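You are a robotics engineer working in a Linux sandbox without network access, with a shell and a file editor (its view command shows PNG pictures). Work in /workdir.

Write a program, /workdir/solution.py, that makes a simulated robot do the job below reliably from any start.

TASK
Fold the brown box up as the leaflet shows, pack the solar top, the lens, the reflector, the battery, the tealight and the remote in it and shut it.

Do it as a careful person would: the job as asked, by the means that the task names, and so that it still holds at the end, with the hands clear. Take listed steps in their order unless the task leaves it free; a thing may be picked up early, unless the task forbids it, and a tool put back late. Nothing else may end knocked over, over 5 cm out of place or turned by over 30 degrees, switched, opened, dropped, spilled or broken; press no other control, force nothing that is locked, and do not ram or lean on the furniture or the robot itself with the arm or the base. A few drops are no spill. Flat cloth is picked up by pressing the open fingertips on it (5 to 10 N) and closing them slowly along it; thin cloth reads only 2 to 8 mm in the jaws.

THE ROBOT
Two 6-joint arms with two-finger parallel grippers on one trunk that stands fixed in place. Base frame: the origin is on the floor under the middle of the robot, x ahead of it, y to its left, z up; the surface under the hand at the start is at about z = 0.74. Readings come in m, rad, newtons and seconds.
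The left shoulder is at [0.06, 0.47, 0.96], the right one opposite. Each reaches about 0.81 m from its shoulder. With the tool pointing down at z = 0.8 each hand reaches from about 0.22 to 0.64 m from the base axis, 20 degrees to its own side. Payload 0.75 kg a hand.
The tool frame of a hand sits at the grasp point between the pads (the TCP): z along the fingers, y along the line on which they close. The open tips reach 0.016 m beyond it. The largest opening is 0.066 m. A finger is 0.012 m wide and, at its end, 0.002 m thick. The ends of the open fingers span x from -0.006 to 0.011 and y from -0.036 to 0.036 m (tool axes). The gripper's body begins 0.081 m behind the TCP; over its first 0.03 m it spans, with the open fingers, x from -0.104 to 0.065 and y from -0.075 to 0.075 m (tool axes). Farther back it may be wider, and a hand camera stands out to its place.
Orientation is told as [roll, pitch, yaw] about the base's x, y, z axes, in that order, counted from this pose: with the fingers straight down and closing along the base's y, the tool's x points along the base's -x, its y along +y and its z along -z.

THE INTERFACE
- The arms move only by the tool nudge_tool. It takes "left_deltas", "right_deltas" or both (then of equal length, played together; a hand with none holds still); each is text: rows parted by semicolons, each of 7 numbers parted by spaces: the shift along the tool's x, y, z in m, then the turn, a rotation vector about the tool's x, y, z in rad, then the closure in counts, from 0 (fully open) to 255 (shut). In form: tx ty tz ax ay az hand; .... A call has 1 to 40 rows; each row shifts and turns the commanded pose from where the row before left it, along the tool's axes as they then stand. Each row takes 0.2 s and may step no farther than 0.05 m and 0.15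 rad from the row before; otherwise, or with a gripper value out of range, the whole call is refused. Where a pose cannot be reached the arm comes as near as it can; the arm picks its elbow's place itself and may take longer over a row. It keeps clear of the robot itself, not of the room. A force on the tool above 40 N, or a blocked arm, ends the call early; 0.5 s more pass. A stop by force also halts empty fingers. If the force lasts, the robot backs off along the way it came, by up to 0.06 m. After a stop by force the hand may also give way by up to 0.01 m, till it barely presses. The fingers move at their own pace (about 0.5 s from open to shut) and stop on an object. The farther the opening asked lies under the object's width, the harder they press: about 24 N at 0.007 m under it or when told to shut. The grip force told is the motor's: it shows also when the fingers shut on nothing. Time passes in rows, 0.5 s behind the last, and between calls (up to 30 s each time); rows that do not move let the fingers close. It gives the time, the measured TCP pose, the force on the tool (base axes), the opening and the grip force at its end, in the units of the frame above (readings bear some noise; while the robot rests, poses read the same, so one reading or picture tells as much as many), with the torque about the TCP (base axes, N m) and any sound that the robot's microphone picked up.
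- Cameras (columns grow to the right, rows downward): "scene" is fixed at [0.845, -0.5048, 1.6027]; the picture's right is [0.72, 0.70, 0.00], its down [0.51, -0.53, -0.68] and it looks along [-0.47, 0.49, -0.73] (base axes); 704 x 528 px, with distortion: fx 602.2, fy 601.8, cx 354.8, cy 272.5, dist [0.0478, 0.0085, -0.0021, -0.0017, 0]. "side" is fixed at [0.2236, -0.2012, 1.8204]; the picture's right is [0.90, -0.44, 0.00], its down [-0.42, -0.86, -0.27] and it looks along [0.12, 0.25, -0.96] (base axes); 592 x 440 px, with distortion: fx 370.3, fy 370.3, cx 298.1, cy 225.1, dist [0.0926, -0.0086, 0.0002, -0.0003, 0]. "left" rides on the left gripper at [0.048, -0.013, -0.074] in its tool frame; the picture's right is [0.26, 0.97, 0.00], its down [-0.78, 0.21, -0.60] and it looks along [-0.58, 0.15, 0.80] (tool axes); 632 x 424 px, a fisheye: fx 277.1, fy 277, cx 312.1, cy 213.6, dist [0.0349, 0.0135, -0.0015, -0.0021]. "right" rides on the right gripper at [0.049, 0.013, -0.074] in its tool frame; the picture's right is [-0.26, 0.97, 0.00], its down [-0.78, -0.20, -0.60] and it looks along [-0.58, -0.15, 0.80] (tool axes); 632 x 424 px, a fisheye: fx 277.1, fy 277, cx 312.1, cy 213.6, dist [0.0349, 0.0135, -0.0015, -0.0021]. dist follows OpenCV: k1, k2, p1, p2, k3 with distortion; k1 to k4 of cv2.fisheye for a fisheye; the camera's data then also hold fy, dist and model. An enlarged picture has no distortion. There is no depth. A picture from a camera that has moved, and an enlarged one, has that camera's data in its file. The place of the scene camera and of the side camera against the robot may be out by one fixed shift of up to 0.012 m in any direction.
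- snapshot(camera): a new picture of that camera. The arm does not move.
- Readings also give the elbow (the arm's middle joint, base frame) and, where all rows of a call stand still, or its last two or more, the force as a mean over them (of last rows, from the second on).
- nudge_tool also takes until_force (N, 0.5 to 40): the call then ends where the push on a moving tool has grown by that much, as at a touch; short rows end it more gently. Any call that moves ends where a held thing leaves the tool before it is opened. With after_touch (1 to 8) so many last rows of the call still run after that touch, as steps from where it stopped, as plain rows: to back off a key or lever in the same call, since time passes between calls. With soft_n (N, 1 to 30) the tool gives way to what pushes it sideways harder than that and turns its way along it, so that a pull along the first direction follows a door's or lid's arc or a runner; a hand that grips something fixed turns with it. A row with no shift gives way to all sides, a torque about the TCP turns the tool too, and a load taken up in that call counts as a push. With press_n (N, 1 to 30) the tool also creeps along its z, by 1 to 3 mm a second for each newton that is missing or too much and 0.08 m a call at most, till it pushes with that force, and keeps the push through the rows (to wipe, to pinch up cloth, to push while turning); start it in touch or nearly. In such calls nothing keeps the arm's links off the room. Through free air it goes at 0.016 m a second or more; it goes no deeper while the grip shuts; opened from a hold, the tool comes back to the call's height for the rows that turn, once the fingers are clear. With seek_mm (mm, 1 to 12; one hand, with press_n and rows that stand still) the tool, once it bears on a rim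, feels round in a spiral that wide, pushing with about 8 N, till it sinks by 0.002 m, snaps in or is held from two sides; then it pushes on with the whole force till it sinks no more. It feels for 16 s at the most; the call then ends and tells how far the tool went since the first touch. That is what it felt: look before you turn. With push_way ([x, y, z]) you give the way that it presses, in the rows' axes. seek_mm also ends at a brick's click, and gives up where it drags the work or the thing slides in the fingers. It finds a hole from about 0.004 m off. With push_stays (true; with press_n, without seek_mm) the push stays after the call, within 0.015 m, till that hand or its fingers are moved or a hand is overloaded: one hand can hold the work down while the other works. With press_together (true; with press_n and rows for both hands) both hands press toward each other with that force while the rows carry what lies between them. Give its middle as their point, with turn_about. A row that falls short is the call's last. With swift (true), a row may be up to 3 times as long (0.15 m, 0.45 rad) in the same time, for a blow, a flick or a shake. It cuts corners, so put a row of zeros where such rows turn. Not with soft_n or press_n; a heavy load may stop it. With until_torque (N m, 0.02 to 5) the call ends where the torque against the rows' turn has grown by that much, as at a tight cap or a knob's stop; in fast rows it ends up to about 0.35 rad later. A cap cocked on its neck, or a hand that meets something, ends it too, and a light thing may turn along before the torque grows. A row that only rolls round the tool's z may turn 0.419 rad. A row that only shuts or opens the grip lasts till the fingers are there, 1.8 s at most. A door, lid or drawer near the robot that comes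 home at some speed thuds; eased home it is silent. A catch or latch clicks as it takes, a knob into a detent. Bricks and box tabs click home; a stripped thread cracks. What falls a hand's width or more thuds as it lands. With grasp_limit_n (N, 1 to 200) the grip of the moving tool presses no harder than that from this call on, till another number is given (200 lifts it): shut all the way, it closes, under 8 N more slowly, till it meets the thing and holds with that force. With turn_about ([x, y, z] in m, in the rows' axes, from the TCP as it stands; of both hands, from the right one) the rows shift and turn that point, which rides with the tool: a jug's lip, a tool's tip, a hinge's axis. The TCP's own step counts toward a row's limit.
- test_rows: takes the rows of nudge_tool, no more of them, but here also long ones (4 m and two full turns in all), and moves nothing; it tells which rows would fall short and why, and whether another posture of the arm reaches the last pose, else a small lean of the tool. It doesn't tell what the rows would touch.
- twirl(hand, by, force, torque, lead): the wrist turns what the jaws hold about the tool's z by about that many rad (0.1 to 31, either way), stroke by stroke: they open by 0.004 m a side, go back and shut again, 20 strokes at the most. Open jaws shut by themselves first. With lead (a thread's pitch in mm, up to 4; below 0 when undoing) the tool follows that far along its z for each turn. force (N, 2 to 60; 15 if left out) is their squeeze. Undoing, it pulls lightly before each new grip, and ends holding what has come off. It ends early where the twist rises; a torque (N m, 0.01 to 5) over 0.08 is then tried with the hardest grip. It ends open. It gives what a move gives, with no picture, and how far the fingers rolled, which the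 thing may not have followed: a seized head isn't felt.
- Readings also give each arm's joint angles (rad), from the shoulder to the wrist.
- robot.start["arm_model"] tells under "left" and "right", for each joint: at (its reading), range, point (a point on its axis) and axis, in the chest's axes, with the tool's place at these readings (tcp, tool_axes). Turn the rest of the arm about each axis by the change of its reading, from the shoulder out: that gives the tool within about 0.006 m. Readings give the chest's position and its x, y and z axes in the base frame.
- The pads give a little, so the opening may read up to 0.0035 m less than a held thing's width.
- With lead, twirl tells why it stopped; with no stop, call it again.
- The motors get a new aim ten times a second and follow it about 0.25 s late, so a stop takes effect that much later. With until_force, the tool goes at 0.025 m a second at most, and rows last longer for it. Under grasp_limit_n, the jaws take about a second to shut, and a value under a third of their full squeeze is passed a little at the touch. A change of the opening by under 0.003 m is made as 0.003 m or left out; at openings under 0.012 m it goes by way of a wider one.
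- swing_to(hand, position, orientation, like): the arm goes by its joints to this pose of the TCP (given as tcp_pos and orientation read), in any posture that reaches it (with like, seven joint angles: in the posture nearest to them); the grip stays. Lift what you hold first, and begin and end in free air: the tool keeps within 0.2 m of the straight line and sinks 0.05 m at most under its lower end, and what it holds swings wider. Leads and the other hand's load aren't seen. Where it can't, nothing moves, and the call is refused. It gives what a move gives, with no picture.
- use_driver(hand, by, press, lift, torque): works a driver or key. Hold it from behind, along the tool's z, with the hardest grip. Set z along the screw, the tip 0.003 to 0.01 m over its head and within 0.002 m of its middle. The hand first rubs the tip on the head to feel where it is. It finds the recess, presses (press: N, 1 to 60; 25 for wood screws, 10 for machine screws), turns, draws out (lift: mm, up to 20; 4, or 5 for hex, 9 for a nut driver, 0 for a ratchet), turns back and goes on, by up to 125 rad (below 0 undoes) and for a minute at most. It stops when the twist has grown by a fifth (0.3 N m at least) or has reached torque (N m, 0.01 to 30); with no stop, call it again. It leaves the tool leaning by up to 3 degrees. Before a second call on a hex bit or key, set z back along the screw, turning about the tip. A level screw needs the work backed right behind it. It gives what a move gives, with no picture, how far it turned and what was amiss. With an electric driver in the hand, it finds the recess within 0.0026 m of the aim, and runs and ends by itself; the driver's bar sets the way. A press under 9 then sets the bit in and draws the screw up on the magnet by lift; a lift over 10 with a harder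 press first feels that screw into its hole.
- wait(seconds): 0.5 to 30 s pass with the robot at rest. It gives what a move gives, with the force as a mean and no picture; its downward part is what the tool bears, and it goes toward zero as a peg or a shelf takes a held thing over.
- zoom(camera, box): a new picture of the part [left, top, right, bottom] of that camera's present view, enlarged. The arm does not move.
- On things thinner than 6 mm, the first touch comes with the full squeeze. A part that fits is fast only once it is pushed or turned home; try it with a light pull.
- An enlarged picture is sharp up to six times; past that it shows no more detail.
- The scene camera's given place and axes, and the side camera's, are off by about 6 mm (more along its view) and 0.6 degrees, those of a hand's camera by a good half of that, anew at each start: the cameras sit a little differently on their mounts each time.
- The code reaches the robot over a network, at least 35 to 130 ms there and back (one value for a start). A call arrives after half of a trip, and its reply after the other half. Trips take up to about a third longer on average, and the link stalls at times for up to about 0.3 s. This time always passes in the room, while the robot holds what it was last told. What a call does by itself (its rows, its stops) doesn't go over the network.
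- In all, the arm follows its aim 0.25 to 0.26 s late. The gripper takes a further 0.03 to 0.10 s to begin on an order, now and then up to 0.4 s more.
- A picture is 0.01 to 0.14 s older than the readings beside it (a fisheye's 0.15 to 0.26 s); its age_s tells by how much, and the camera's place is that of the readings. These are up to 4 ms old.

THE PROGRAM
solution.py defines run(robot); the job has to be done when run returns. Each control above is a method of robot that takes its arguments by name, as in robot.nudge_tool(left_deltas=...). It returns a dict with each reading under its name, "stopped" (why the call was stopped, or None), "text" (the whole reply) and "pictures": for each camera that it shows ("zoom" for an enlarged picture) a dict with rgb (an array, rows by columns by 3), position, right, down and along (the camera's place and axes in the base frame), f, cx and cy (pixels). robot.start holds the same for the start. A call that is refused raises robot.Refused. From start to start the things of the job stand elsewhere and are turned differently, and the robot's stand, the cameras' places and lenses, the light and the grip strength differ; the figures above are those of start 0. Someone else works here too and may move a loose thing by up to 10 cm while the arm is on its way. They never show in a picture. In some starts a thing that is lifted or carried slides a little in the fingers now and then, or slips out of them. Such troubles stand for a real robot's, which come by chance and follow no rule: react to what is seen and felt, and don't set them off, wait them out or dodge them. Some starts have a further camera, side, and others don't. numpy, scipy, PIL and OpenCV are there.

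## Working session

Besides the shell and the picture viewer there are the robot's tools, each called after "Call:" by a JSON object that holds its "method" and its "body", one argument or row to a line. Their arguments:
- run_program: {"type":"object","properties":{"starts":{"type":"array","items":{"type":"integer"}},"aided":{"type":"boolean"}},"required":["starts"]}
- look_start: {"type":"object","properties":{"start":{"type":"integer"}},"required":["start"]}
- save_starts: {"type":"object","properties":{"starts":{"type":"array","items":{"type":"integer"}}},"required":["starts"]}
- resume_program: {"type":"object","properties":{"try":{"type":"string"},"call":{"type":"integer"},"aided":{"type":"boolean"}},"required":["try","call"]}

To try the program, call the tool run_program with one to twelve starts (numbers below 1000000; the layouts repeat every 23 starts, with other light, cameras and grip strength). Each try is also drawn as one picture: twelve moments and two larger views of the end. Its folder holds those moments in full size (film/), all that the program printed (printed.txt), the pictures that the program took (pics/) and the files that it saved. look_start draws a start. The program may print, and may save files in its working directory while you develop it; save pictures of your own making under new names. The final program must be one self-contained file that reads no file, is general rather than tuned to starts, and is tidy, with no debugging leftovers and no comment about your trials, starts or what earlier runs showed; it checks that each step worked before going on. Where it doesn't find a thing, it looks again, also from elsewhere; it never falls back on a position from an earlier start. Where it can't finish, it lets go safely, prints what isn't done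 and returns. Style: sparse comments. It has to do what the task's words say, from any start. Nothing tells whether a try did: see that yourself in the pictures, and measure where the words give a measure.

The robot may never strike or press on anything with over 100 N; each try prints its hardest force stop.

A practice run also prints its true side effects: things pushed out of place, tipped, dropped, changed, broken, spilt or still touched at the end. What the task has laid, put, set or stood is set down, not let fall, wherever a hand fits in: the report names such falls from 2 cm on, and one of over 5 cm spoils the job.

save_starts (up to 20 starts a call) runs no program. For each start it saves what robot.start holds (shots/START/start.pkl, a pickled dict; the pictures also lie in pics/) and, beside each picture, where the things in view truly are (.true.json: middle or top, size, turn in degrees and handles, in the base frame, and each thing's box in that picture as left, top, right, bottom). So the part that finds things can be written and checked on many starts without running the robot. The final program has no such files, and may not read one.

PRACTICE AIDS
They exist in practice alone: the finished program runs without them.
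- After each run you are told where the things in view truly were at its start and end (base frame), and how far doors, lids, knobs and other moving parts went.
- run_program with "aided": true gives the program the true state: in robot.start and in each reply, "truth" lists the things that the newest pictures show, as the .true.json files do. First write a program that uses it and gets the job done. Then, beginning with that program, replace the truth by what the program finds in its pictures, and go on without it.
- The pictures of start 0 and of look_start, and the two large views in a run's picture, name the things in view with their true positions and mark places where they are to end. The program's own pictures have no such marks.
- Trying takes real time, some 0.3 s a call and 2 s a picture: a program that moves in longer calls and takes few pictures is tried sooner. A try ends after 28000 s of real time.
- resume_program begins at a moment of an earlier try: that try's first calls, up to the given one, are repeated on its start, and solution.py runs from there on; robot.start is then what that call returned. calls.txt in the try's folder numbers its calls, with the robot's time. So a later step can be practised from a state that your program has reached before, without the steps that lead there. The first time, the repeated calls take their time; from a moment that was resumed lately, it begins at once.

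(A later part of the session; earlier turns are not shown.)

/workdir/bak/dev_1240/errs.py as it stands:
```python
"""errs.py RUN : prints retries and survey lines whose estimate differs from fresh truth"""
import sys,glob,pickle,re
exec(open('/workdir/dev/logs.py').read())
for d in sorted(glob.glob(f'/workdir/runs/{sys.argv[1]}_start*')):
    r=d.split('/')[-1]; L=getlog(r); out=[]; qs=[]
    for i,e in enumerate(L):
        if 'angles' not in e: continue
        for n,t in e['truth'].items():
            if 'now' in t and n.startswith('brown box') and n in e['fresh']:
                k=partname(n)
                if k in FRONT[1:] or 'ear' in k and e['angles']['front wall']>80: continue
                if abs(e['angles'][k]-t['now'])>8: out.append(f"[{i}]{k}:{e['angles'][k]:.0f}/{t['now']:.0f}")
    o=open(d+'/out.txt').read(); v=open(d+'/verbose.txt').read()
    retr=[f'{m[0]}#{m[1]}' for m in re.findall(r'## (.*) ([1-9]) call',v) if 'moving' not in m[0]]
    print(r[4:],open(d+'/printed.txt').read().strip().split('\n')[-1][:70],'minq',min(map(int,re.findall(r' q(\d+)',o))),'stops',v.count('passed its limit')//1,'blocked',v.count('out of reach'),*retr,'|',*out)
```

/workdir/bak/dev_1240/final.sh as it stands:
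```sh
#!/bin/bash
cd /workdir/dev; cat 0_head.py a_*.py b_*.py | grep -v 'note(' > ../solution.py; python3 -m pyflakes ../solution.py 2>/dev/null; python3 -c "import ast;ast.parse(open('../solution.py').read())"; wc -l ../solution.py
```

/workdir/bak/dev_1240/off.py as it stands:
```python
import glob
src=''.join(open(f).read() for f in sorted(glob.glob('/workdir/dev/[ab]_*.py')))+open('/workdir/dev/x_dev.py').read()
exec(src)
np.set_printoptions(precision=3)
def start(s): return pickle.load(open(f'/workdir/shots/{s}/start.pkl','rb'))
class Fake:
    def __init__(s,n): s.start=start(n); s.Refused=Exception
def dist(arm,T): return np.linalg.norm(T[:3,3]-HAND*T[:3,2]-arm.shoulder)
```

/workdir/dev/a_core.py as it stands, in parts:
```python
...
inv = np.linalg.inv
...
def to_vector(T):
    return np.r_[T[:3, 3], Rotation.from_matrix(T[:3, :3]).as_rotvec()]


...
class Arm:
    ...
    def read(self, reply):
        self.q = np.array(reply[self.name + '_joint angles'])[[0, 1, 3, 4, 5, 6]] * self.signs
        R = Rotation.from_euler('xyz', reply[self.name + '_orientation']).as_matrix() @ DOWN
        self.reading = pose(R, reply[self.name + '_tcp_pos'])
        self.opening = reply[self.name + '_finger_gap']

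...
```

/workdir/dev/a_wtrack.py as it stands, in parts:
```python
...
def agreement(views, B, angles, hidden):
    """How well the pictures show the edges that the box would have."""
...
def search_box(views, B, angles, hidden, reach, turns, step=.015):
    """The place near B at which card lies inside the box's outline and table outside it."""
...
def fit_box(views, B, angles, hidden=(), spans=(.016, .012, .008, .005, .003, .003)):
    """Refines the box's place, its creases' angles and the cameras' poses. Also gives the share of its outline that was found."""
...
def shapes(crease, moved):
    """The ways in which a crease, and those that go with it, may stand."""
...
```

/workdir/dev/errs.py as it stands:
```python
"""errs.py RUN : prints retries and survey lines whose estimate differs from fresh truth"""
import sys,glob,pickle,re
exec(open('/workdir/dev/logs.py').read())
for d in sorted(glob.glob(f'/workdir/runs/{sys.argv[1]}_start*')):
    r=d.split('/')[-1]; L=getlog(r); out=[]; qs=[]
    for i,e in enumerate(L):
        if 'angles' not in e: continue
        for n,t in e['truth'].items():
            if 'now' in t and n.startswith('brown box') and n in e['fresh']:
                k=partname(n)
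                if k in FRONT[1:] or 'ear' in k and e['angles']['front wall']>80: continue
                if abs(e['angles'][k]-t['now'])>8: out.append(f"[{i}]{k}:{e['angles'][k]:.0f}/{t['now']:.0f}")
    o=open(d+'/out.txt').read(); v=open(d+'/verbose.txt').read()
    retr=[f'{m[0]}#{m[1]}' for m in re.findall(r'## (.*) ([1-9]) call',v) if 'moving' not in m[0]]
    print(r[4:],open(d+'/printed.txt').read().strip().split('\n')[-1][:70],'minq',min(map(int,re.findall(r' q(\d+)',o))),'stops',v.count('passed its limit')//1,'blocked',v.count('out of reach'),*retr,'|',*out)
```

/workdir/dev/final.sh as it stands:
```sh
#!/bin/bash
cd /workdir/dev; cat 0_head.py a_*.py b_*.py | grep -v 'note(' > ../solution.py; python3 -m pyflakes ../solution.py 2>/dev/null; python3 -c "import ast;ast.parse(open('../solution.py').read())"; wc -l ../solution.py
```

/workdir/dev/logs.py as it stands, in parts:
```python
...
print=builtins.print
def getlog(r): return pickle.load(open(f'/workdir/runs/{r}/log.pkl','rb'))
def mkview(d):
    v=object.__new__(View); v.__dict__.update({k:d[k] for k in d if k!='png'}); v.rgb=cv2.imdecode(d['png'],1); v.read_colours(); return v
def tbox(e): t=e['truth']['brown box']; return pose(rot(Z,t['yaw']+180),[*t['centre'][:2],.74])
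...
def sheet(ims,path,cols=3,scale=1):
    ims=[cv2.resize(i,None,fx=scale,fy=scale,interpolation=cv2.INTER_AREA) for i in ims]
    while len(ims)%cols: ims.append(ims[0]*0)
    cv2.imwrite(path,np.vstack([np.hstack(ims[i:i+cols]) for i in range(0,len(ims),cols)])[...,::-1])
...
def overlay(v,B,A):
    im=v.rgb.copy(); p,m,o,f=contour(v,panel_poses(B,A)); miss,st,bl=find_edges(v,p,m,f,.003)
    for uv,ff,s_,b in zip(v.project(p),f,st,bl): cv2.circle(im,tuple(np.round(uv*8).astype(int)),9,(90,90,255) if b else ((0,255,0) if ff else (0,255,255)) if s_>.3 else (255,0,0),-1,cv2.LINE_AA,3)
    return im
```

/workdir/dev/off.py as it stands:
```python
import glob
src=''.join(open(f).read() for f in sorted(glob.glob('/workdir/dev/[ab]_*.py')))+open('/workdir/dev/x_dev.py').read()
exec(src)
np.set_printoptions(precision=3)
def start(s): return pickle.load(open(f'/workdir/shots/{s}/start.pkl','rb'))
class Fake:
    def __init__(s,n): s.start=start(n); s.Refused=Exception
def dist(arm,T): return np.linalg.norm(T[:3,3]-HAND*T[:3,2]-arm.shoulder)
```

Call:
{"method": "run_program", "body": {
  "starts": [59,60,64,65,67,68,54,50],
  "aided": true
}}

```text
start 59: the program ran to its end; ended at 1871 s after 920 calls; force stops 0; side effects: none; picture: runs/074_start59/film.png
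truly, at the start (base frame, m): brown box middle [0.434, -0.043, 0.741], turned -156.0 degrees; solar top middle [0.34, 0.212, 0.75], turned 16.0 degrees; brown box inside top [0.434, -0.044, 0.743], turned -156.0 degrees; lens middle [0.308, 0.296, 0.751], turned -15.0 degrees; reflector middle [0.447, 0.241, 0.752], turned 12.0 degrees; battery middle [0.435, 0.347, 0.748], turned 5.0 degrees; tealight middle [0.541, 0.195, 0.753], turned 31.0 degrees; remote middle [0.514, 0.377, 0.748], turned -11.0 degrees; brown box front wall middle [0.38, 0.078, 0.741], turned to -0.0 degrees (shut 90.0, open 0.0); brown box right front ear middle [0.264, 0.027, 0.741], turned to -0.0 degrees (shut 90.0, open 0.0); brown box wall top middle [0.368, 0.105, 0.741], turned to -0.0 degrees (shut 90.0, open 0.0); brown box right side middle [0.317, -0.094, 0.741], turned to 0.0 degrees (shut 90.0, open 0.0); brown box inner wall middle [0.357, 0.13, 0.741], turned to 0.0 degrees (shut 90.0, open 0.0); brown box left front ear middle [0.496, 0.13, 0.741], turned to -0.0 degrees (shut 90.0, open 0.0); brown box left side middle [0.55, 0.009, 0.741], turned to 0.0 degrees (shut 90.0, open 0.0); brown box back wall middle [0.487, -0.164, 0.741], turned to -0.0 degrees (shut 90.0, open 0.0)
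truly, at the end (base frame, m): brown box middle [0.41, 0.204, 0.741], turned -179.0 degrees; solar top middle [0.457, 0.14, 0.753], turned 1.0 degrees; brown box inside top [0.41, 0.202, 0.743], turned -179.0 degrees; lens middle [0.373, 0.141, 0.754], turned -45.0 degrees; reflector middle [0.455, 0.195, 0.755], turned -32.0 degrees; battery middle [0.372, 0.204, 0.751], turned -90.0 degrees; tealight middle [0.374, 0.261, 0.756], turned 0.0 degrees; remote middle [0.456, 0.263, 0.751], turned -89.0 degrees; brown box right front ear middle [0.337, 0.307, 0.767], turned to 89.6 degrees (shut 90.0, open 0.0); brown box wall top middle [0.409, 0.307, 0.793], turned to 90.3 degrees (shut 90.0, open 0.0); brown box front wall middle [0.409, 0.311, 0.767], turned to 89.4 degrees (shut 90.0, open 0.0); brown box lid flap middle [0.409, 0.299, 0.769], turned to 86.7 degrees (shut 90.0, open 0.0); brown box inner wall middle [0.409, 0.303, 0.767], turned to 88.9 degrees (shut 90.0, open 0.0); brown box right lid wing middle [0.315, 0.199, 0.771], turned to 94.6 degrees (shut 90.0, open 0.0); brown box right side middle [0.309, 0.203, 0.767], turned to 90.4 degrees (shut 90.0, open 0.0); brown box lid middle [0.41, 0.197, 0.791], turned to 93.0 degrees (shut 90.0, open 0.0)
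truly, parts that move: brown box front wall turns from 90 (shut) to 0 (open) degrees: -0 at the start, -0.1 to 90.8 on the way, 89.4 at the end; brown box right front ear turns from 90 (shut) to 0 (open) degrees: -0 at the start, -69.3 to 159.3 on the way, 89.6 at the end; brown box wall top turns from 90 (shut) to 0 (open) degrees: -0 at the start, -0 to 98.2 on the way, 90.3 at the end; brown box right side turns from 90 (shut) to 0 (open) degrees: 0 at the start, -0.1 to 158.2 on the way, 90.4 at the end; brown box inner wall turns from 90 (shut) to 0 (open) degrees: 0 at the start, 0 to 110.4 on the way, 88.9 at the end; brown box left front ear turns from 90 (shut) to 0 (open) degrees: -0 at the start, -70.4 to 158.7 on the way, 89.6 at the end; brown box left side turns from 90 (shut) to 0 (open) degrees: 0 at the start, 0 to 158.5 on the way, 90.1 at the end; brown box back wall turns from 90 (shut) to 0 (open) degrees: -0 at the start, -3.2 to 90.5 on the way, 87.6 at the end
DONE

start 60: the program ran to its end; ended at 1786 s after 821 calls; force stops 0; side effects: none; picture: runs/074_start60/film.png
truly, at the start (base frame, m): brown box middle [0.416, -0.064, 0.741], turned 174.0 degrees; solar top middle [0.357, 0.218, 0.75], turned -3.0 degrees; brown box inside top [0.415, -0.065, 0.743], turned 174.0 degrees; lens middle [0.341, 0.322, 0.751], turned -23.0 degrees; reflector middle [0.449, 0.211, 0.752], turned -23.0 degrees; battery middle [0.442, 0.337, 0.748], turned 18.0 degrees; tealight middle [0.519, 0.215, 0.753], turned 7.0 degrees; remote middle [0.642, 0.23, 0.748], turned -4.0 degrees; brown box right side middle [0.289, -0.049, 0.741], turned to 0.0 degrees (shut 90.0, open 0.0); brown box right front ear middle [0.304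, 0.082, 0.741], turned to -0.0 degrees (shut 90.0, open 0.0); brown box right back ear middle [0.275, -0.18, 0.741], turned to 0.0 degrees (shut 90.0, open 0.0); brown box front wall middle [0.43, 0.068, 0.741], turned to -0.0 degrees (shut 90.0, open 0.0); brown box back wall middle [0.401, -0.195, 0.741], turned to -0.0 degrees (shut 90.0, open 0.0); brown box wall top middle [0.434, 0.096, 0.741], turned to -0.0 degrees (shut 90.0, open 0.0); stock carton middle [0.485, 0.645, 0.765], turned -91.0 degrees; brown box inner wall middle [0.437, 0.125, 0.741], turned to 0.0 degrees (shut 90.0, open 0.0)
truly, at the end (base frame, m): brown box middle [0.41, 0.202, 0.741], turned -180.0 degrees; solar top middle [0.446, 0.138, 0.753], turned -18.0 degrees; brown box inside top [0.41, 0.2, 0.743], turned -180.0 degrees; lens middle [0.371, 0.136, 0.754], turned -53.0 degrees; reflector middle [0.451, 0.196, 0.755], turned -68.0 degrees; battery middle [0.368, 0.201, 0.751], turned 90.0 degrees; tealight middle [0.369, 0.254, 0.756], turned -38.0 degrees; remote middle [0.448, 0.251, 0.751], turned -90.0 degrees; brown box right front ear middle [0.337, 0.305, 0.767], turned to 89.6 degrees (shut 90.0, open 0.0); brown box wall top middle [0.409, 0.305, 0.793], turned to 88.0 degrees (shut 90.0, open 0.0); brown box lid flap middle [0.409, 0.297, 0.773], turned to 87.6 degrees (shut 90.0, open 0.0); brown box front wall middle [0.409, 0.308, 0.767], turned to 89.4 degrees (shut 90.0, open 0.0); brown box inner wall middle [0.409, 0.301, 0.768], turned to 91.2 degrees (shut 90.0, open 0.0); brown box right lid wing middle [0.314, 0.198, 0.773], turned to 94.4 degrees (shut 90.0, open 0.0); brown box right side middle [0.308, 0.201, 0.767], turned to 90.0 degrees (shut 90.0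, open 0.0); brown box lid middle [0.41, 0.194, 0.793], turned to 92.0 degrees (shut 90.0, open 0.0)
truly, parts that move: brown box right side turns from 90 (shut) to 0 (open) degrees: 0 at the start, 0 to 153.5 on the way, 90 at the end; brown box right front ear turns from 90 (shut) to 0 (open) degrees: -0 at the start, -54.2 to 155.1 on the way, 89.6 at the end; brown box right back ear turns from 90 (shut) to 0 (open) degrees: 0 at the start, -54.2 to 151.6 on the way, 89.5 at the end; brown box front wall turns from 90 (shut) to 0 (open) degrees: -0 at the start, -0.1 to 90.8 on the way, 89.4 at the end; brown box back wall turns from 90 (shut) to 0 (open) degrees: -0 at the start, -3.1 to 90.5 on the way, 87.5 at the end; brown box wall top turns from 90 (shut) to 0 (open) degrees: -0 at the start, -0 to 98.2 on the way, 88 at the end; brown box inner wall turns from 90 (shut) to 0 (open) degrees: 0 at the start, 0 to 110.2 on the way, 91.2 at the end; brown box lid flap turns from 90 (shut) to 0 (open) degrees: 0 at the start, 0 to 102.9 on the way, 87.6 at the end
DONE

start 64: the program ran to its end; ended at 1744 s after 818 calls; force stops 0; side effects: none; picture: runs/074_start64/film.png
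truly, at the start (base frame, m): brown box middle [0.394, -0.047, 0.741], turned -164.0 degrees; solar top middle [0.32, 0.232, 0.75], turned 19.0 degrees; brown box inside top [0.394, -0.048, 0.743], turned -164.0 degrees; lens middle [0.349, 0.335, 0.751], turned 10.0 degrees; reflector middle [0.436, 0.27, 0.752], turned -8.0 degrees; battery middle [0.455, 0.358, 0.748], turned -16.0 degrees; tealight middle [0.568, 0.214, 0.753], turned 12.0 degrees; remote middle [0.509, 0.286, 0.748], turned -9.0 degrees; brown box right side middle [0.272, -0.082, 0.741], turned to 0.0 degrees (shut 90.0, open 0.0); brown box right front ear middle [0.235, 0.045, 0.741], turned to -0.0 degrees (shut 90.0, open 0.0); brown box front wall middle [0.357, 0.081, 0.741], turned to -0.0 degrees (shut 90.0, open 0.0); stock carton middle [0.485, 0.645, 0.765], turned -91.0 degrees; brown box wall top middle [0.349, 0.108, 0.741], turned to -0.0 degrees (shut 90.0, open 0.0); brown box inner wall middle [0.341, 0.136, 0.741], turned to 0.0 degrees (shut 90.0, open 0.0); brown box right back ear middle [0.309, -0.208, 0.741], turned to 0.0 degrees (shut 90.0, open 0.0); brown box left front ear middle [0.479, 0.116, 0.741], turned to -0.0 degrees (shut 90.0, open 0.0)
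truly, at the end (base frame, m): brown box middle [0.398, 0.202, 0.741], turned 178.0 degrees; solar top middle [0.437, 0.138, 0.753], turned 2.0 degrees; lens middle [0.355, 0.143, 0.754], turned -53.0 degrees; reflector middle [0.438, 0.197, 0.755], turned -25.0 degrees; battery middle [0.358, 0.203, 0.751], turned -93.0 degrees; tealight middle [0.359, 0.257, 0.756], turned -20.0 degrees; remote middle [0.443, 0.258, 0.751], turned -92.0 degrees; brown box right front ear middle [0.329, 0.308, 0.767], turned to 89.6 degrees (shut 90.0, open 0.0); brown box wall top middle [0.401, 0.306, 0.792], turned to 90.6 degrees (shut 90.0, open 0.0); brown box lid flap middle [0.401, 0.297, 0.771], turned to 87.3 degrees (shut 90.0, open 0.0); brown box front wall middle [0.401, 0.309, 0.767], turned to 89.4 degrees (shut 90.0, open 0.0); brown box inner wall middle [0.401, 0.302, 0.767], turned to 88.6 degrees (shut 90.0, open 0.0); brown box right lid wing middle [0.302, 0.202, 0.772], turned to 93.4 degrees (shut 90.0, open 0.0); brown box right side middle [0.297, 0.205, 0.767], turned to 90.3 degrees (shut 90.0, open 0.0); brown box lid middle [0.398, 0.195, 0.793], turned to 92.4 degrees (shut 90.0, open 0.0); brown box left front ear middle [0.473, 0.303, 0.767], turned to 89.6 degrees (shut 90.0, open 0.0)
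truly, parts that move: brown box right side turns from 90 (shut) to 0 (open) degrees: 0 at the start, -0.1 to 158.5 on the way, 90.3 at the end; brown box right front ear turns from 90 (shut) to 0 (open) degrees: -0 at the start, -70.3 to 158.7 on the way, 89.6 at the end; brown box front wall turns from 90 (shut) to 0 (open) degrees: -0 at the start, -0.1 to 91 on the way, 89.4 at the end; brown box wall top turns from 90 (shut) to 0 (open) degrees: -0 at the start, -0 to 98.3 on the way, 90.6 at the end; brown box inner wall turns from 90 (shut) to 0 (open) degrees: 0 at the start, 0 to 109.8 on the way, 88.6 at the end; brown box right back ear turns from 90 (shut) to 0 (open) degrees: 0 at the start, -70.3 to 153.4 on the way, 89.5 at the end; brown box left front ear turns from 90 (shut) to 0 (open) degrees: -0 at the start, -62.9 to 157.7 on the way, 89.6 at the end; brown box right lid wing turns from 90 (shut) to 0 (open) degrees: 0 at the start, 0 to 169.9 on the way, 93.4 at the end
DONE

start 65: the program ran to its end; ended at 1816 s after 846 calls; force stops 0; side effects: none; picture: runs/074_start65/film.png
truly, at the start (base frame, m): brown box middle [0.385, -0.004, 0.741], turned 150.0 degrees; solar top middle [0.267, 0.247, 0.75], turned 6.0 degrees; brown box inside top [0.384, -0.006, 0.743], turned 150.0 degrees; lens middle [0.28, 0.361, 0.751], turned 3.0 degrees; reflector middle [0.354, 0.29, 0.752], turned 27.0 degrees; battery middle [0.398, 0.394, 0.748], turned -16.0 degrees; tealight middle [0.509, 0.231, 0.753], turned 15.0 degrees; remote middle [0.483, 0.357, 0.748], turned 11.0 degrees; brown box right side middle [0.275, 0.06, 0.741], turned to 0.0 degrees (shut 90.0, open 0.0); brown box right back ear middle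 [0.209, -0.055, 0.741], turned to 0.0 degrees (shut 90.0, open 0.0); brown box back wall middle [0.319, -0.119, 0.741], turned to -0.0 degrees (shut 90.0, open 0.0); brown box right front ear middle [0.341, 0.174, 0.741], turned to -0.0 degrees (shut 90.0, open 0.0); brown box front wall middle [0.451, 0.11, 0.741], turned to -0.0 degrees (shut 90.0, open 0.0); brown box wall top middle [0.466, 0.135, 0.741], turned to -0.0 degrees (shut 90.0, open 0.0); brown box left side middle [0.495, -0.068, 0.741], turned to 0.0 degrees (shut 90.0, open 0.0); brown box right lid wing middle [0.152, -0.173, 0.741], turned to 0.0 degrees (shut 90.0, open 0.0)
truly, at the end (base frame, m): brown box middle [0.41, 0.196, 0.741], turned 179.0 degrees; solar top middle [0.448, 0.135, 0.753], turned 20.0 degrees; brown box inside top [0.41, 0.194, 0.743], turned 179.0 degrees; lens middle [0.368, 0.136, 0.754], turned -75.0 degrees; reflector middle [0.449, 0.186, 0.755], turned 10.0 degrees; battery middle [0.37, 0.197, 0.751], turned -91.0 degrees; tealight middle [0.372, 0.249, 0.756], turned -33.0 degrees; remote middle [0.45, 0.249, 0.751], turned -94.0 degrees; brown box wall top middle [0.413, 0.3, 0.793], turned to 88.7 degrees (shut 90.0, open 0.0); brown box lid flap middle [0.412, 0.291, 0.772], turned to 87.4 degrees (shut 90.0, open 0.0); brown box front wall middle [0.413, 0.303, 0.767], turned to 89.4 degrees (shut 90.0, open 0.0); brown box inner wall middle [0.412, 0.296, 0.768], turned to 90.5 degrees (shut 90.0, open 0.0); brown box right lid wing middle [0.315, 0.195, 0.773], turned to 96.1 degrees (shut 90.0, open 0.0); brown box right side middle [0.309, 0.199, 0.767], turned to 91.2 degrees (shut 90.0, open 0.0); brown box lid middle [0.41, 0.189, 0.793], turned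 to 92.2 degrees (shut 90.0, open 0.0); brown box left front ear middle [0.485, 0.298, 0.767], turned to 89.6 degrees (shut 90.0, open 0.0)
truly, parts that move: brown box right side turns from 90 (shut) to 0 (open) degrees: 0 at the start, -0.1 to 155.5 on the way, 91.2 at the end; brown box right back ear turns from 90 (shut) to 0 (open) degrees: 0 at the start, -61.1 to 152.4 on the way, 89.5 at the end; brown box back wall turns from 90 (shut) to 0 (open) degrees: -0 at the start, -1.2 to 90.5 on the way, 87.5 at the end; brown box right front ear turns from 90 (shut) to 0 (open) degrees: -0 at the start, -61.2 to 157.1 on the way, 89.6 at the end; brown box front wall turns from 90 (shut) to 0 (open) degrees: -0 at the start, -0.1 to 90.7 on the way, 89.4 at the end; brown box wall top turns from 90 (shut) to 0 (open) degrees: -0 at the start, -0 to 98.6 on the way, 88.7 at the end; brown box left side turns from 90 (shut) to 0 (open) degrees: 0 at the start, 0 to 157.4 on the way, 90.3 at the end; brown box right lid wing turns from 90 (shut) to 0 (open) degrees: 0 at the start, 0 to 171.3 on the way, 96.1 at the end
DONE

start 67: the program ran to its end; ended at 1786 s after 811 calls; force stops 0; side effects: none; picture: runs/074_start67/film.png
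truly, at the start (base frame, m): brown box middle [0.412, -0.072, 0.741], turned -167.0 degrees; solar top middle [0.313, 0.221, 0.75], turned 11.0 degrees; brown box inside top [0.413, -0.074, 0.743], turned -167.0 degrees; lens middle [0.338, 0.363, 0.751], turned 26.0 degrees; reflector middle [0.406, 0.254, 0.752], turned 40.0 degrees; battery middle [0.443, 0.38, 0.748], turned 11.0 degrees; tealight middle [0.555, 0.27, 0.753], turned 35.0 degrees; remote middle [0.528, 0.387, 0.748], turned 20.0 degrees; brown box front wall middle [0.383, 0.057, 0.741], turned to -0.0 degrees (shut 90.0, open 0.0); brown box wall top middle [0.377, 0.085, 0.741], turned to -0.0 degrees (shut 90.0, open 0.0); brown box right front ear middle [0.259, 0.029, 0.741], turned to -0.0 degrees (shut 90.0, open 0.0); brown box inner wall middle [0.371, 0.113, 0.741], turned to 0.0 degrees (shut 90.0, open 0.0); brown box right side middle [0.288, -0.1, 0.741], turned to 0.0 degrees (shut 90.0, open 0.0); brown box left front ear middle [0.507, 0.085, 0.741], turned to -0.0 degrees (shut 90.0, open 0.0); brown box left side middle [0.536, -0.044, 0.741], turned to 0.0 degrees (shut 90.0, open 0.0); brown box back wall middle [0.441, -0.201, 0.741], turned to -0.0 degrees (shut 90.0, open 0.0)
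truly, at the end (base frame, m): brown box middle [0.408, 0.195, 0.741], turned 179.0 degrees; solar top middle [0.448, 0.133, 0.753], turned -6.0 degrees; lens middle [0.366, 0.132, 0.754], turned -20.0 degrees; reflector middle [0.447, 0.188, 0.755], turned -21.0 degrees; battery middle [0.369, 0.192, 0.751], turned -89.0 degrees; tealight middle [0.372, 0.252, 0.756], turned -11.0 degrees; remote middle [0.449, 0.25, 0.751], turned -91.0 degrees; brown box right front ear middle [0.337, 0.299, 0.767], turned to 89.6 degrees (shut 90.0, open 0.0); brown box wall top middle [0.409, 0.298, 0.793], turned to 89.0 degrees (shut 90.0, open 0.0); brown box front wall middle [0.409, 0.302, 0.767], turned to 89.4 degrees (shut 90.0, open 0.0); brown box lid flap middle [0.409, 0.29, 0.769], turned to 86.8 degrees (shut 90.0, open 0.0); brown box inner wall middle [0.409, 0.294, 0.768], turned to 90.2 degrees (shut 90.0, open 0.0); brown box right lid wing middle [0.313, 0.192, 0.771], turned to 97.1 degrees (shut 90.0, open 0.0); brown box right side middle [0.306, 0.196, 0.767], turned to 90.3 degrees (shut 90.0, open 0.0); brown box lid middle [0.407, 0.188, 0.791], turned to 93.0 degrees (shut 90.0, open 0.0); brown box left front ear middle [0.481, 0.297, 0.767], turned to 89.6 degrees (shut 90.0, open 0.0)
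truly, parts that move: brown box front wall turns from 90 (shut) to 0 (open) degrees: -0 at the start, -0.1 to 90.8 on the way, 89.4 at the end; brown box wall top turns from 90 (shut) to 0 (open) degrees: -0 at the start, -0 to 98.3 on the way, 89 at the end; brown box right front ear turns from 90 (shut) to 0 (open) degrees: -0 at the start, -70.8 to 157 on the way, 89.6 at the end; brown box inner wall turns from 90 (shut) to 0 (open) degrees: 0 at the start, 0 to 110 on the way, 90.2 at the end; brown box right side turns from 90 (shut) to 0 (open) degrees: 0 at the start, -0.1 to 158.6 on the way, 90.3 at the end; brown box left front ear turns from 90 (shut) to 0 (open) degrees: -0 at the start, -71 to 159.4 on the way, 89.6 at the end; brown box left side turns from 90 (shut) to 0 (open) degrees: 0 at the start, 0 to 158.6 on the way, 90.3 at the end; brown box back wall turns from 90 (shut) to 0 (open) degrees: -0 at the start, -3.2 to 90.5 on the way, 87.6 at the end
DONE

start 68: the program ran to its end; ended at 1655 s after 787 calls; force stops 0; side effects: none; picture: runs/074_start68/film.png
truly, at the start (base frame, m): brown box middle [0.4, -0.038, 0.741], turned 157.0 degrees; solar top middle [0.334, 0.222, 0.75], turned 29.0 degrees; brown box inside top [0.4, -0.039, 0.743], turned 157.0 degrees; lens middle [0.371, 0.37, 0.751], turned 21.0 degrees; reflector middle [0.466, 0.24, 0.752], turned 1.0 degrees; battery middle [0.459, 0.325, 0.748], turned -17.0 degrees; tealight middle [0.596, 0.247, 0.753], turned 20.0 degrees; remote middle [0.552, 0.358, 0.748], turned -2.0 degrees; brown box right side middle [0.283, 0.012, 0.741], turned to 0.0 degrees (shut 90.0, open 0.0); brown box inner wall middle [0.475, 0.137, 0.741],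 turned to 0.0 degrees (shut 90.0, open 0.0); brown box right front ear middle [0.336, 0.134, 0.741], turned to 0.0 degrees (shut 90.0, open 0.0); brown box right back ear middle [0.232, -0.109, 0.741], turned to 0.0 degrees (shut 90.0, open 0.0); brown box wall top middle [0.464, 0.111, 0.741], turned to -0.0 degrees (shut 90.0, open 0.0); brown box back wall middle [0.348, -0.159, 0.741], turned to -0.0 degrees (shut 90.0, open 0.0); brown box front wall middle [0.452, 0.084, 0.741], turned to -0.0 degrees (shut 90.0, open 0.0); stock carton middle [0.485, 0.645, 0.765], turned -91.0 degrees
truly, at the end (base frame, m): brown box middle [0.407, 0.196, 0.741], turned -179.0 degrees; lens middle [0.368, 0.134, 0.754], turned -23.0 degrees; reflector middle [0.445, 0.192, 0.755], turned -14.0 degrees; battery middle [0.365, 0.198, 0.751], turned -88.0 degrees; tealight middle [0.368, 0.251, 0.756], turned -25.0 degrees; remote middle [0.444, 0.248, 0.751], turned -88.0 degrees; brown box wall top middle [0.406, 0.299, 0.793], turned to 86.6 degrees (shut 90.0, open 0.0); brown box lid flap middle [0.406, 0.291, 0.772], turned to 87.4 degrees (shut 90.0, open 0.0); brown box front wall middle [0.406, 0.302, 0.767], turned to 89.4 degrees (shut 90.0, open 0.0); brown box inner wall middle [0.406, 0.295, 0.768], turned to 92.5 degrees (shut 90.0, open 0.0); brown box right lid wing middle [0.311, 0.191, 0.773], turned to 94.5 degrees (shut 90.0, open 0.0); brown box right side middle [0.305, 0.195, 0.767], turned to 89.2 degrees (shut 90.0, open 0.0); brown box lid middle [0.407, 0.188, 0.793], turned to 92.2 degrees (shut 90.0, open 0.0); brown box left front ear middle [0.478, 0.3, 0.767], turned to 89.6 degrees (shut 90.0, open 0.0); brown box right back ear middle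 [0.335, 0.091, 0.767], turned to 89.5 degrees (shut 90.0, open 0.0); brown box back wall middle [0.408, 0.088, 0.767], turned to 87.5 degrees (shut 90.0, open 0.0)
truly, parts that move: brown box right side turns from 90 (shut) to 0 (open) degrees: 0 at the start, -0.1 to 147.3 on the way, 89.2 at the end; brown box inner wall turns from 90 (shut) to 0 (open) degrees: 0 at the start, 0 to 109.8 on the way, 92.5 at the end; brown box right front ear turns from 90 (shut) to 0 (open) degrees: 0 at the start, -30 to 155.3 on the way, 89.6 at the end; brown box right back ear turns from 90 (shut) to 0 (open) degrees: 0 at the start, -30 to 152 on the way, 89.5 at the end; brown box wall top turns from 90 (shut) to 0 (open) degrees: -0 at the start, -0 to 98.1 on the way, 86.6 at the end; brown box back wall turns from 90 (shut) to 0 (open) degrees: -0 at the start, -3.1 to 90.5 on the way, 87.5 at the end; brown box front wall turns from 90 (shut) to 0 (open) degrees: -0 at the start, -0.1 to 90.6 on the way, 89.4 at the end; brown box left lid wing turns from 90 (shut) to 0 (open) degrees: 0 at the start, 0 to 171.3 on the way, 98.8 at the end
DONE

start 54: the program ran to its end; ended at 1700 s after 805 calls; force stops 0; side effects: none; picture: runs/074_start54/film.png
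truly, at the start (base frame, m): brown box middle [0.41, -0.03, 0.741], turned 165.0 degrees; solar top middle [0.28, 0.269, 0.75], turned -10.0 degrees; brown box inside top [0.409, -0.031, 0.743], turned 165.0 degrees; lens middle [0.265, 0.374, 0.751], turned -22.0 degrees; reflector middle [0.406, 0.276, 0.752], turned -12.0 degrees; battery middle [0.393, 0.367, 0.748], turned -7.0 degrees; tealight middle [0.562, 0.226, 0.753], turned -6.0 degrees; remote middle [0.5, 0.35, 0.748], turned -16.0 degrees; brown box right side middle [0.287, 0.004, 0.741], turned to 0.0 degrees (shut 90.0, open 0.0); brown box right front ear middle [0.322, 0.132, 0.741], turned to -0.0 degrees (shut 90.0, open 0.0); brown box right back ear middle [0.252, -0.123, 0.741], turned to 0.0 degrees (shut 90.0, open 0.0); brown box front wall middle [0.445, 0.098, 0.741], turned to -0.0 degrees (shut 90.0, open 0.0); brown box wall top middle [0.452, 0.126, 0.741], turned to -0.0 degrees (shut 90.0, open 0.0); brown box inner wall middle [0.46, 0.153, 0.741], turned to 0.0 degrees (shut 90.0, open 0.0); brown box back wall middle [0.374, -0.157, 0.741], turned to -0.0 degrees (shut 90.0, open 0.0); brown box left side middle [0.532, -0.064, 0.741], turned to 0.0 degrees (shut 90.0, open 0.0)
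truly, at the end (base frame, m): brown box middle [0.405, 0.199, 0.741], turned 178.0 degrees; solar top middle [0.441, 0.133, 0.753], turned -12.0 degrees; brown box inside top [0.405, 0.197, 0.743], turned 178.0 degrees; lens middle [0.364, 0.138, 0.754], turned -99.0 degrees; reflector middle [0.446, 0.19, 0.755], turned -29.0 degrees; battery middle [0.366, 0.201, 0.751], turned -91.0 degrees; tealight middle [0.366, 0.256, 0.756], turned -52.0 degrees; remote middle [0.447, 0.25, 0.751], turned -92.0 degrees; brown box right front ear middle [0.336, 0.304, 0.767], turned to 89.6 degrees (shut 90.0, open 0.0); brown box wall top middle [0.408, 0.302, 0.793], turned to 90.0 degrees (shut 90.0, open 0.0); brown box lid flap middle [0.408, 0.294, 0.77], turned to 87.0 degrees (shut 90.0, open 0.0); brown box front wall middle [0.408, 0.305, 0.767], turned to 89.4 degrees (shut 90.0, open 0.0); brown box inner wall middle [0.408, 0.298, 0.767], turned to 89.2 degrees (shut 90.0, open 0.0); brown box right lid wing middle [0.311, 0.198, 0.772], turned to 98.6 degrees (shut 90.0, open 0.0); brown box right side middle [0.304, 0.201, 0.767], turned to 90.0 degrees (shut 90.0, open 0.0); brown box lid middle [0.405, 0.192, 0.792], turned to 92.7 degrees (shut 90.0, open 0.0)
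truly, parts that move: brown box right side turns from 90 (shut) to 0 (open) degrees: 0 at the start, -0.1 to 152.8 on the way, 90 at the end; brown box right front ear turns from 90 (shut) to 0 (open) degrees: -0 at the start, -52.1 to 155 on the way, 89.6 at the end; brown box right back ear turns from 90 (shut) to 0 (open) degrees: 0 at the start, -52.1 to 153.7 on the way, 89.5 at the end; brown box front wall turns from 90 (shut) to 0 (open) degrees: -0 at the start, -0.1 to 90.6 on the way, 89.4 at the end; brown box wall top turns from 90 (shut) to 0 (open) degrees: -0 at the start, -0 to 98.1 on the way, 90 at the end; brown box inner wall turns from 90 (shut) to 0 (open) degrees: 0 at the start, 0 to 110.1 on the way, 89.2 at the end; brown box back wall turns from 90 (shut) to 0 (open) degrees: -0 at the start, -3.2 to 90.5 on the way, 87.6 at the end; brown box left side turns from 90 (shut) to 0 (open) degrees: 0 at the start, 0 to 158.3 on the way, 90.4 at the end
DONE

start 50: the program ran to its end; ended at 1758 s after 839 calls; force stops 0; side effects: none; picture: runs/074_start50/film.png
truly, at the start (base frame, m): brown box middle [0.381, -0.029, 0.741], turned 173.0 degrees; solar top middle [0.349, 0.234, 0.75], turned -2.0 degrees; brown box inside top [0.381, -0.031, 0.743], turned 173.0 degrees; lens middle [0.334, 0.333, 0.751], turned 40.0 degrees; reflector middle [0.468, 0.237, 0.752], turned -1.0 degrees; battery middle [0.45, 0.347, 0.748], turned -2.0 degrees; tealight middle [0.568, 0.197, 0.753], turned 24.0 degrees; remote middle [0.603, 0.297, 0.748], turned 49.0 degrees; brown box right side middle [0.255, -0.013, 0.741], turned to 0.0 degrees (shut 90.0, open 0.0); brown box front wall middle [0.398, 0.102, 0.741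], turned to -0.0 degrees (shut 90.0, open 0.0); brown box back wall middle [0.364, -0.161, 0.741], turned to -0.0 degrees (shut 90.0, open 0.0); brown box wall top middle [0.401, 0.131, 0.741], turned to -0.0 degrees (shut 90.0, open 0.0); brown box right front ear middle [0.272, 0.118, 0.741], turned to -0.0 degrees (shut 90.0, open 0.0); brown box left side middle [0.507, -0.045, 0.741], turned to 0.0 degrees (shut 90.0, open 0.0); brown box right back ear middle [0.238, -0.144, 0.741], turned to 0.0 degrees (shut 90.0, open 0.0); brown box inner wall middle [0.405, 0.159, 0.741], turned to 0.0 degrees (shut 90.0, open 0.0)
truly, at the end (base frame, m): brown box middle [0.407, 0.194, 0.741], turned -178.0 degrees; solar top middle [0.451, 0.138, 0.753], turned -12.0 degrees; brown box inside top [0.407, 0.192, 0.743], turned -178.0 degrees; lens middle [0.369, 0.132, 0.754], turned -4.0 degrees; reflector middle [0.449, 0.191, 0.755], turned -14.0 degrees; battery middle [0.367, 0.192, 0.751], turned -87.0 degrees; tealight middle [0.365, 0.247, 0.756], turned -5.0 degrees; remote middle [0.447, 0.252, 0.751], turned -88.0 degrees; brown box right front ear middle [0.332, 0.295, 0.767], turned to 89.6 degrees (shut 90.0, open 0.0); brown box wall top middle [0.404, 0.297, 0.792], turned to 93.4 degrees (shut 90.0, open 0.0); brown box front wall middle [0.404, 0.301, 0.767], turned to 89.5 degrees (shut 90.0, open 0.0); brown box inner wall middle [0.404, 0.293, 0.767], turned to 85.8 degrees (shut 90.0, open 0.0); brown box lid flap middle [0.404, 0.289, 0.768], turned to 86.4 degrees (shut 90.0, open 0.0); brown box right side middle [0.306, 0.191, 0.767], turned to 90.0 degrees (shut 90.0, open 0.0); brown box right lid wing middle [0.312, 0.187, 0.771], turned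 to 96.4 degrees (shut 90.0, open 0.0); brown box lid middle [0.407, 0.187, 0.791], turned to 93.3 degrees (shut 90.0, open 0.0)
truly, parts that move: brown box right side turns from 90 (shut) to 0 (open) degrees: 0 at the start, -0.1 to 155.6 on the way, 90 at the end; brown box front wall turns from 90 (shut) to 0 (open) degrees: -0 at the start, -0.1 to 90.7 on the way, 89.5 at the end; brown box back wall turns from 90 (shut) to 0 (open) degrees: -0 at the start, -3.2 to 90.5 on the way, 87.6 at the end; brown box wall top turns from 90 (shut) to 0 (open) degrees: -0 at the start, -0 to 98.1 on the way, 93.4 at the end; brown box right front ear turns from 90 (shut) to 0 (open) degrees: -0 at the start, -61.1 to 156.5 on the way, 89.6 at the end; brown box left side turns from 90 (shut) to 0 (open) degrees: 0 at the start, 0 to 157.8 on the way, 90.1 at the end; brown box right back ear turns from 90 (shut) to 0 (open) degrees: 0 at the start, -61 to 153.9 on the way, 89.5 at the end; brown box inner wall turns from 90 (shut) to 0 (open) degrees: 0 at the start, 0 to 109.8 on the way, 85.8 at the end
DONE
```

```bash
cd /workdir; python3 dev/errs.py 074
```

```text
start50 DONE minq 81 stops 0 blocked 0 |
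start54 DONE minq 86 stops 0 blocked 1 | [56]front wall:98/89
start59 DONE minq 80 stops 0 blocked 0 tealight#1 shutting the lid#1 | [60]lid:48/93 [61]front wall:98/89
start60 DONE minq 87 stops 0 blocked 1 |
start64 DONE minq 83 stops 0 blocked 0 lens#1 |
start65 DONE minq 84 stops 0 blocked 0 battery#1 | [62]front wall:98/89
start67 DONE minq 74 stops 0 blocked 0 | [56]lid:22/9
start68 DONE minq 87 stops 0 blocked 0 |
```

```bash
cd /workdir; cat dev/logs.py; tail -4 runs/074_start59/out.txt; grep -h "shutting" runs/07[024]_start*/out.txt | cut -c1-120; grep -h -B1 -A1 'out of reach' runs/074_start{54,60}/verbose.txt | cut -c1-200
```

```text
exec(open('/workdir/dev/off.py').read())
print=builtins.print
def getlog(r): return pickle.load(open(f'/workdir/runs/{r}/log.pkl','rb'))
def mkview(d):
    v=object.__new__(View); v.__dict__.update({k:d[k] for k in d if k!='png'}); v.rgb=cv2.imdecode(d['png'],1); v.read_colours(); return v
def tbox(e): t=e['truth']['brown box']; return pose(rot(Z,t['yaw']+180),[*t['centre'][:2],.74])
def tangles(e):
    A={n:0 for n in HINGES}
    for n,t in e['truth'].items():
        if 'now' in t and n.startswith('brown box'): A[partname(n)]=t['now']
    return A
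def sheet(ims,path,cols=3,scale=1):
    ims=[cv2.resize(i,None,fx=scale,fy=scale,interpolation=cv2.INTER_AREA) for i in ims]
    while len(ims)%cols: ims.append(ims[0]*0)
    cv2.imwrite(path,np.vstack([np.hstack(ims[i:i+cols]) for i in range(0,len(ims),cols)])[...,::-1])
RUNS=['050_start0','051_start0','052_start14','052_start17','052_start20','053_start8','053_start14','053_start15','053_start17','053_start20']

def overlay(v,B,A):
    im=v.rgb.copy(); p,m,o,f=contour(v,panel_poses(B,A)); miss,st,bl=find_edges(v,p,m,f,.003)
    for uv,ff,s_,b in zip(v.project(p),f,st,bl): cv2.circle(im,tuple(np.round(uv*8).astype(int)),9,(90,90,255) if b else ((0,255,0) if ff else (0,255,255)) if s_>.3 else (255,0,0),-1,cv2.LINE_AA,3)
    return im
folding the flap in  q89 [4 -1 0.5] flap=58/59 @0.409,0.199,2
raising the lid  q90 [4 -1 0.3] bwall=35/0 lid=10/8 @0.414,0.197,2
shutting the lid  q80 [4 -0 0.1] walltop=88/90 innerwall=92/89 bwall=90/0 lid=48/93 flap=88/87 @0.414,0.200,1
shutting the lid 1 q82 [5 1 -0.6] lid=89/93 @0.415,0.205,0
shutting the lid  q85 [1 1 -0.5] fwall=97/89 walltop=88/87 bwall=89/0 lid=91/93 flap=88/87 @0.412,0.200,0
shutting the lid  q88 [-1 3 -0.1] fwall=99/89 walltop=88/90 innerwall=92/89 bwall=90/0 lid=90/93 flap=88/87 @0.406,0.203
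shutting the lid  q89 [-7 5 0.4] fwall=97/89 walltop=88/88 innerwall=92/92 bwall=89/0 lid=90/93 flap=88/87 @0.407,0.208,
shutting the lid  q88 [-5 1 0.3] fwall=98/89 walltop=88/90 innerwall=92/89 bwall=89/0 lid=90/93 flap=88/87 @0.406,0.203,
shutting the lid  q83 [-0 3 -0.1] fwall=97/89 bwall=89/0 lid=91/92 flap=88/87 @0.411,0.198,-1
shutting the lid  q88 [1 1 0.6] fwall=96/89 bwall=90/0 lid=89/92 flap=88/88 @0.407,0.206,1
shutting the lid  q82 [5 0 0.4] fwall=97/89 bwall=89/0 lid=90/93 flap=88/87 @0.402,0.201,2
shutting the lid  q86 [1 7 0.1] fwall=100/89 walltop=88/90 innerwall=92/89 bwall=90/0 lid=90/93 flap=88/87 @0.396,0.201,
shutting the lid  q83 [-5 5 0.9] fwall=97/90 bwall=89/0 lid=90/93 flap=88/87 @0.411,0.206,-2
shutting the lid  q88 [2 1 -0.6] fwall=98/89 bwall=89/0 lid=91/93 flap=88/87 @0.411,0.209,0
shutting the lid  q87 [4 -5 -0.3] walltop=88/93 innerwall=92/86 bwall=89/0 lid=90/93 flap=88/86 @0.411,0.190,2
shutting the lid  q87 [2 3 0.6] fwall=98/89 walltop=88/90 innerwall=92/89 bwall=89/0 lid=91/93 flap=88/87 @0.407,0.202,-
shutting the lid  q80 [4 -0 0.1] walltop=88/90 innerwall=92/89 bwall=90/0 lid=48/93 flap=88/87 @0.414,0.200,1
shutting the lid 1 q82 [5 1 -0.6] lid=89/93 @0.415,0.205,0
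shutting the lid  q90 [-3 2 0.3] fwall=96/89 walltop=88/88 innerwall=92/91 bwall=89/0 lid=90/92 flap=88/88 @0.407,0.204,
shutting the lid  q86 [6 -1 -0.1] fwall=97/89 walltop=88/91 innerwall=92/89 bwall=89/0 lid=91/92 flap=88/87 @0.404,0.201
shutting the lid  q84 [-5 -1 -1.0] fwall=98/89 walltop=88/89 innerwall=92/90 bwall=89/0 lid=91/92 flap=88/87 @0.405,0.19
shutting the lid  q89 [4 -0 0.3] walltop=88/89 innerwall=92/90 bwall=90/0 lid=91/93 flap=88/87 @0.412,0.195,-1
shutting the lid  q90 [4 -5 -0.4] fwall=95/89 bwall=89/0 lid=91/92 flap=88/87 @0.412,0.192,1
 lock [-7.9  2.2] gap 8.8 fwall=90.4 walltop=70.1 innerwall=110.0 [0.414, -0.098] -180.0
TEXT 410 nudge_tool left hand out of reach, approached as far as the arm can: row 1 (row 1: the arm can't take that pose from this posture; short by 0.0 m and 0.052 rad)
 lock [-8.2  2.2] gap 9.2 fwall=90.4 walltop=70.3 innerwall=109.8 [0.414, -0.098] -180.0
--
 lock [-11.7   3.3] gap 11.5 fwall=89.9 walltop=69.5 innerwall=108.9 [0.418, -0.097] -179.0
TEXT 406 nudge_tool left hand out of reach, approached as far as the arm can: row 1 (row 1: the arm can't take that pose from this posture; short by 0.0 m and 0.052 rad)
 lock [-13.2   3.2] gap 14.5 fwall=89.8 walltop=69.5 innerwall=108.8 [0.418, -0.097] -179.0
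```

```bash
cd /workdir; cat > dev/ts.py <<'EOF'
exec(open('/workdir/dev/logs.py').read())
L=getlog('074_start59'); e=L[60]; V=[mkview(d) for d in e['views']]
print(e['angles0'])
for lid in 48,90:
    A={**e['angles'],'lid':lid}
    print(lid,agreement(V,e['B'],A,()))
sheet([overlay(v,e['B'],{**e['angles'],'lid':l}) for l in (48,91) for v in V],'/tmp/a.png',2,.8)
B = search_box(V, e['B0'], e['angles0'], ['back wall'], .12, range(-30, 31, 5)); print(to_vector(inv(tbox(e))@B)*1000)
B, angles, q = fit_box(V, B, e['angles0'], ['back wall']); print(to_vector(inv(tbox(e))@B)*1000,q)
o=sorted([(round(agreement(V,B,{**angles,**s},()),1),*s.values()) for s in shapes('back wall',[])])[::-1][:8]; print(o)
EOF
python3 dev/ts.py
```

```text
{'front wall': np.float64(89.33290934077176), 'wall top': np.float64(87.99302502430929), 'inner wall': np.float64(92.00034773533547), 'back wall': np.float64(35.3139894770955), 'lid': np.float64(10.160448532844324), 'flap': 88, 'near side': np.float64(89.90584754456448), 'near wing': 90, 'near front ear': np.float64(97.73813246156772), 'near back ear': np.float64(89.14369496447236), 'far side': np.float64(91.16882464191944), 'far wing': 90, 'far front ear': np.float64(98.8037357439559), 'far back ear': np.float64(87.46835817148961)}
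48 51.66091
90 54.513702
[ 4.423 -3.203  0.     0.     0.    23.185]
[ 3.864 -2.983  0.     0.     0.     2.726] 0.8788927335640139
[(np.float32(60.9), 88, 92), (np.float32(55.2), 88, 50), (np.float32(4.9), 88, 62), (np.float32(-1.3), 88, 56), (np.float32(-7.7), 88, 74), (np.float32(-8.5), 88, 86), (np.float32(-9.6), 88, 68), (np.float32(-16.4), 88, 80)]
```

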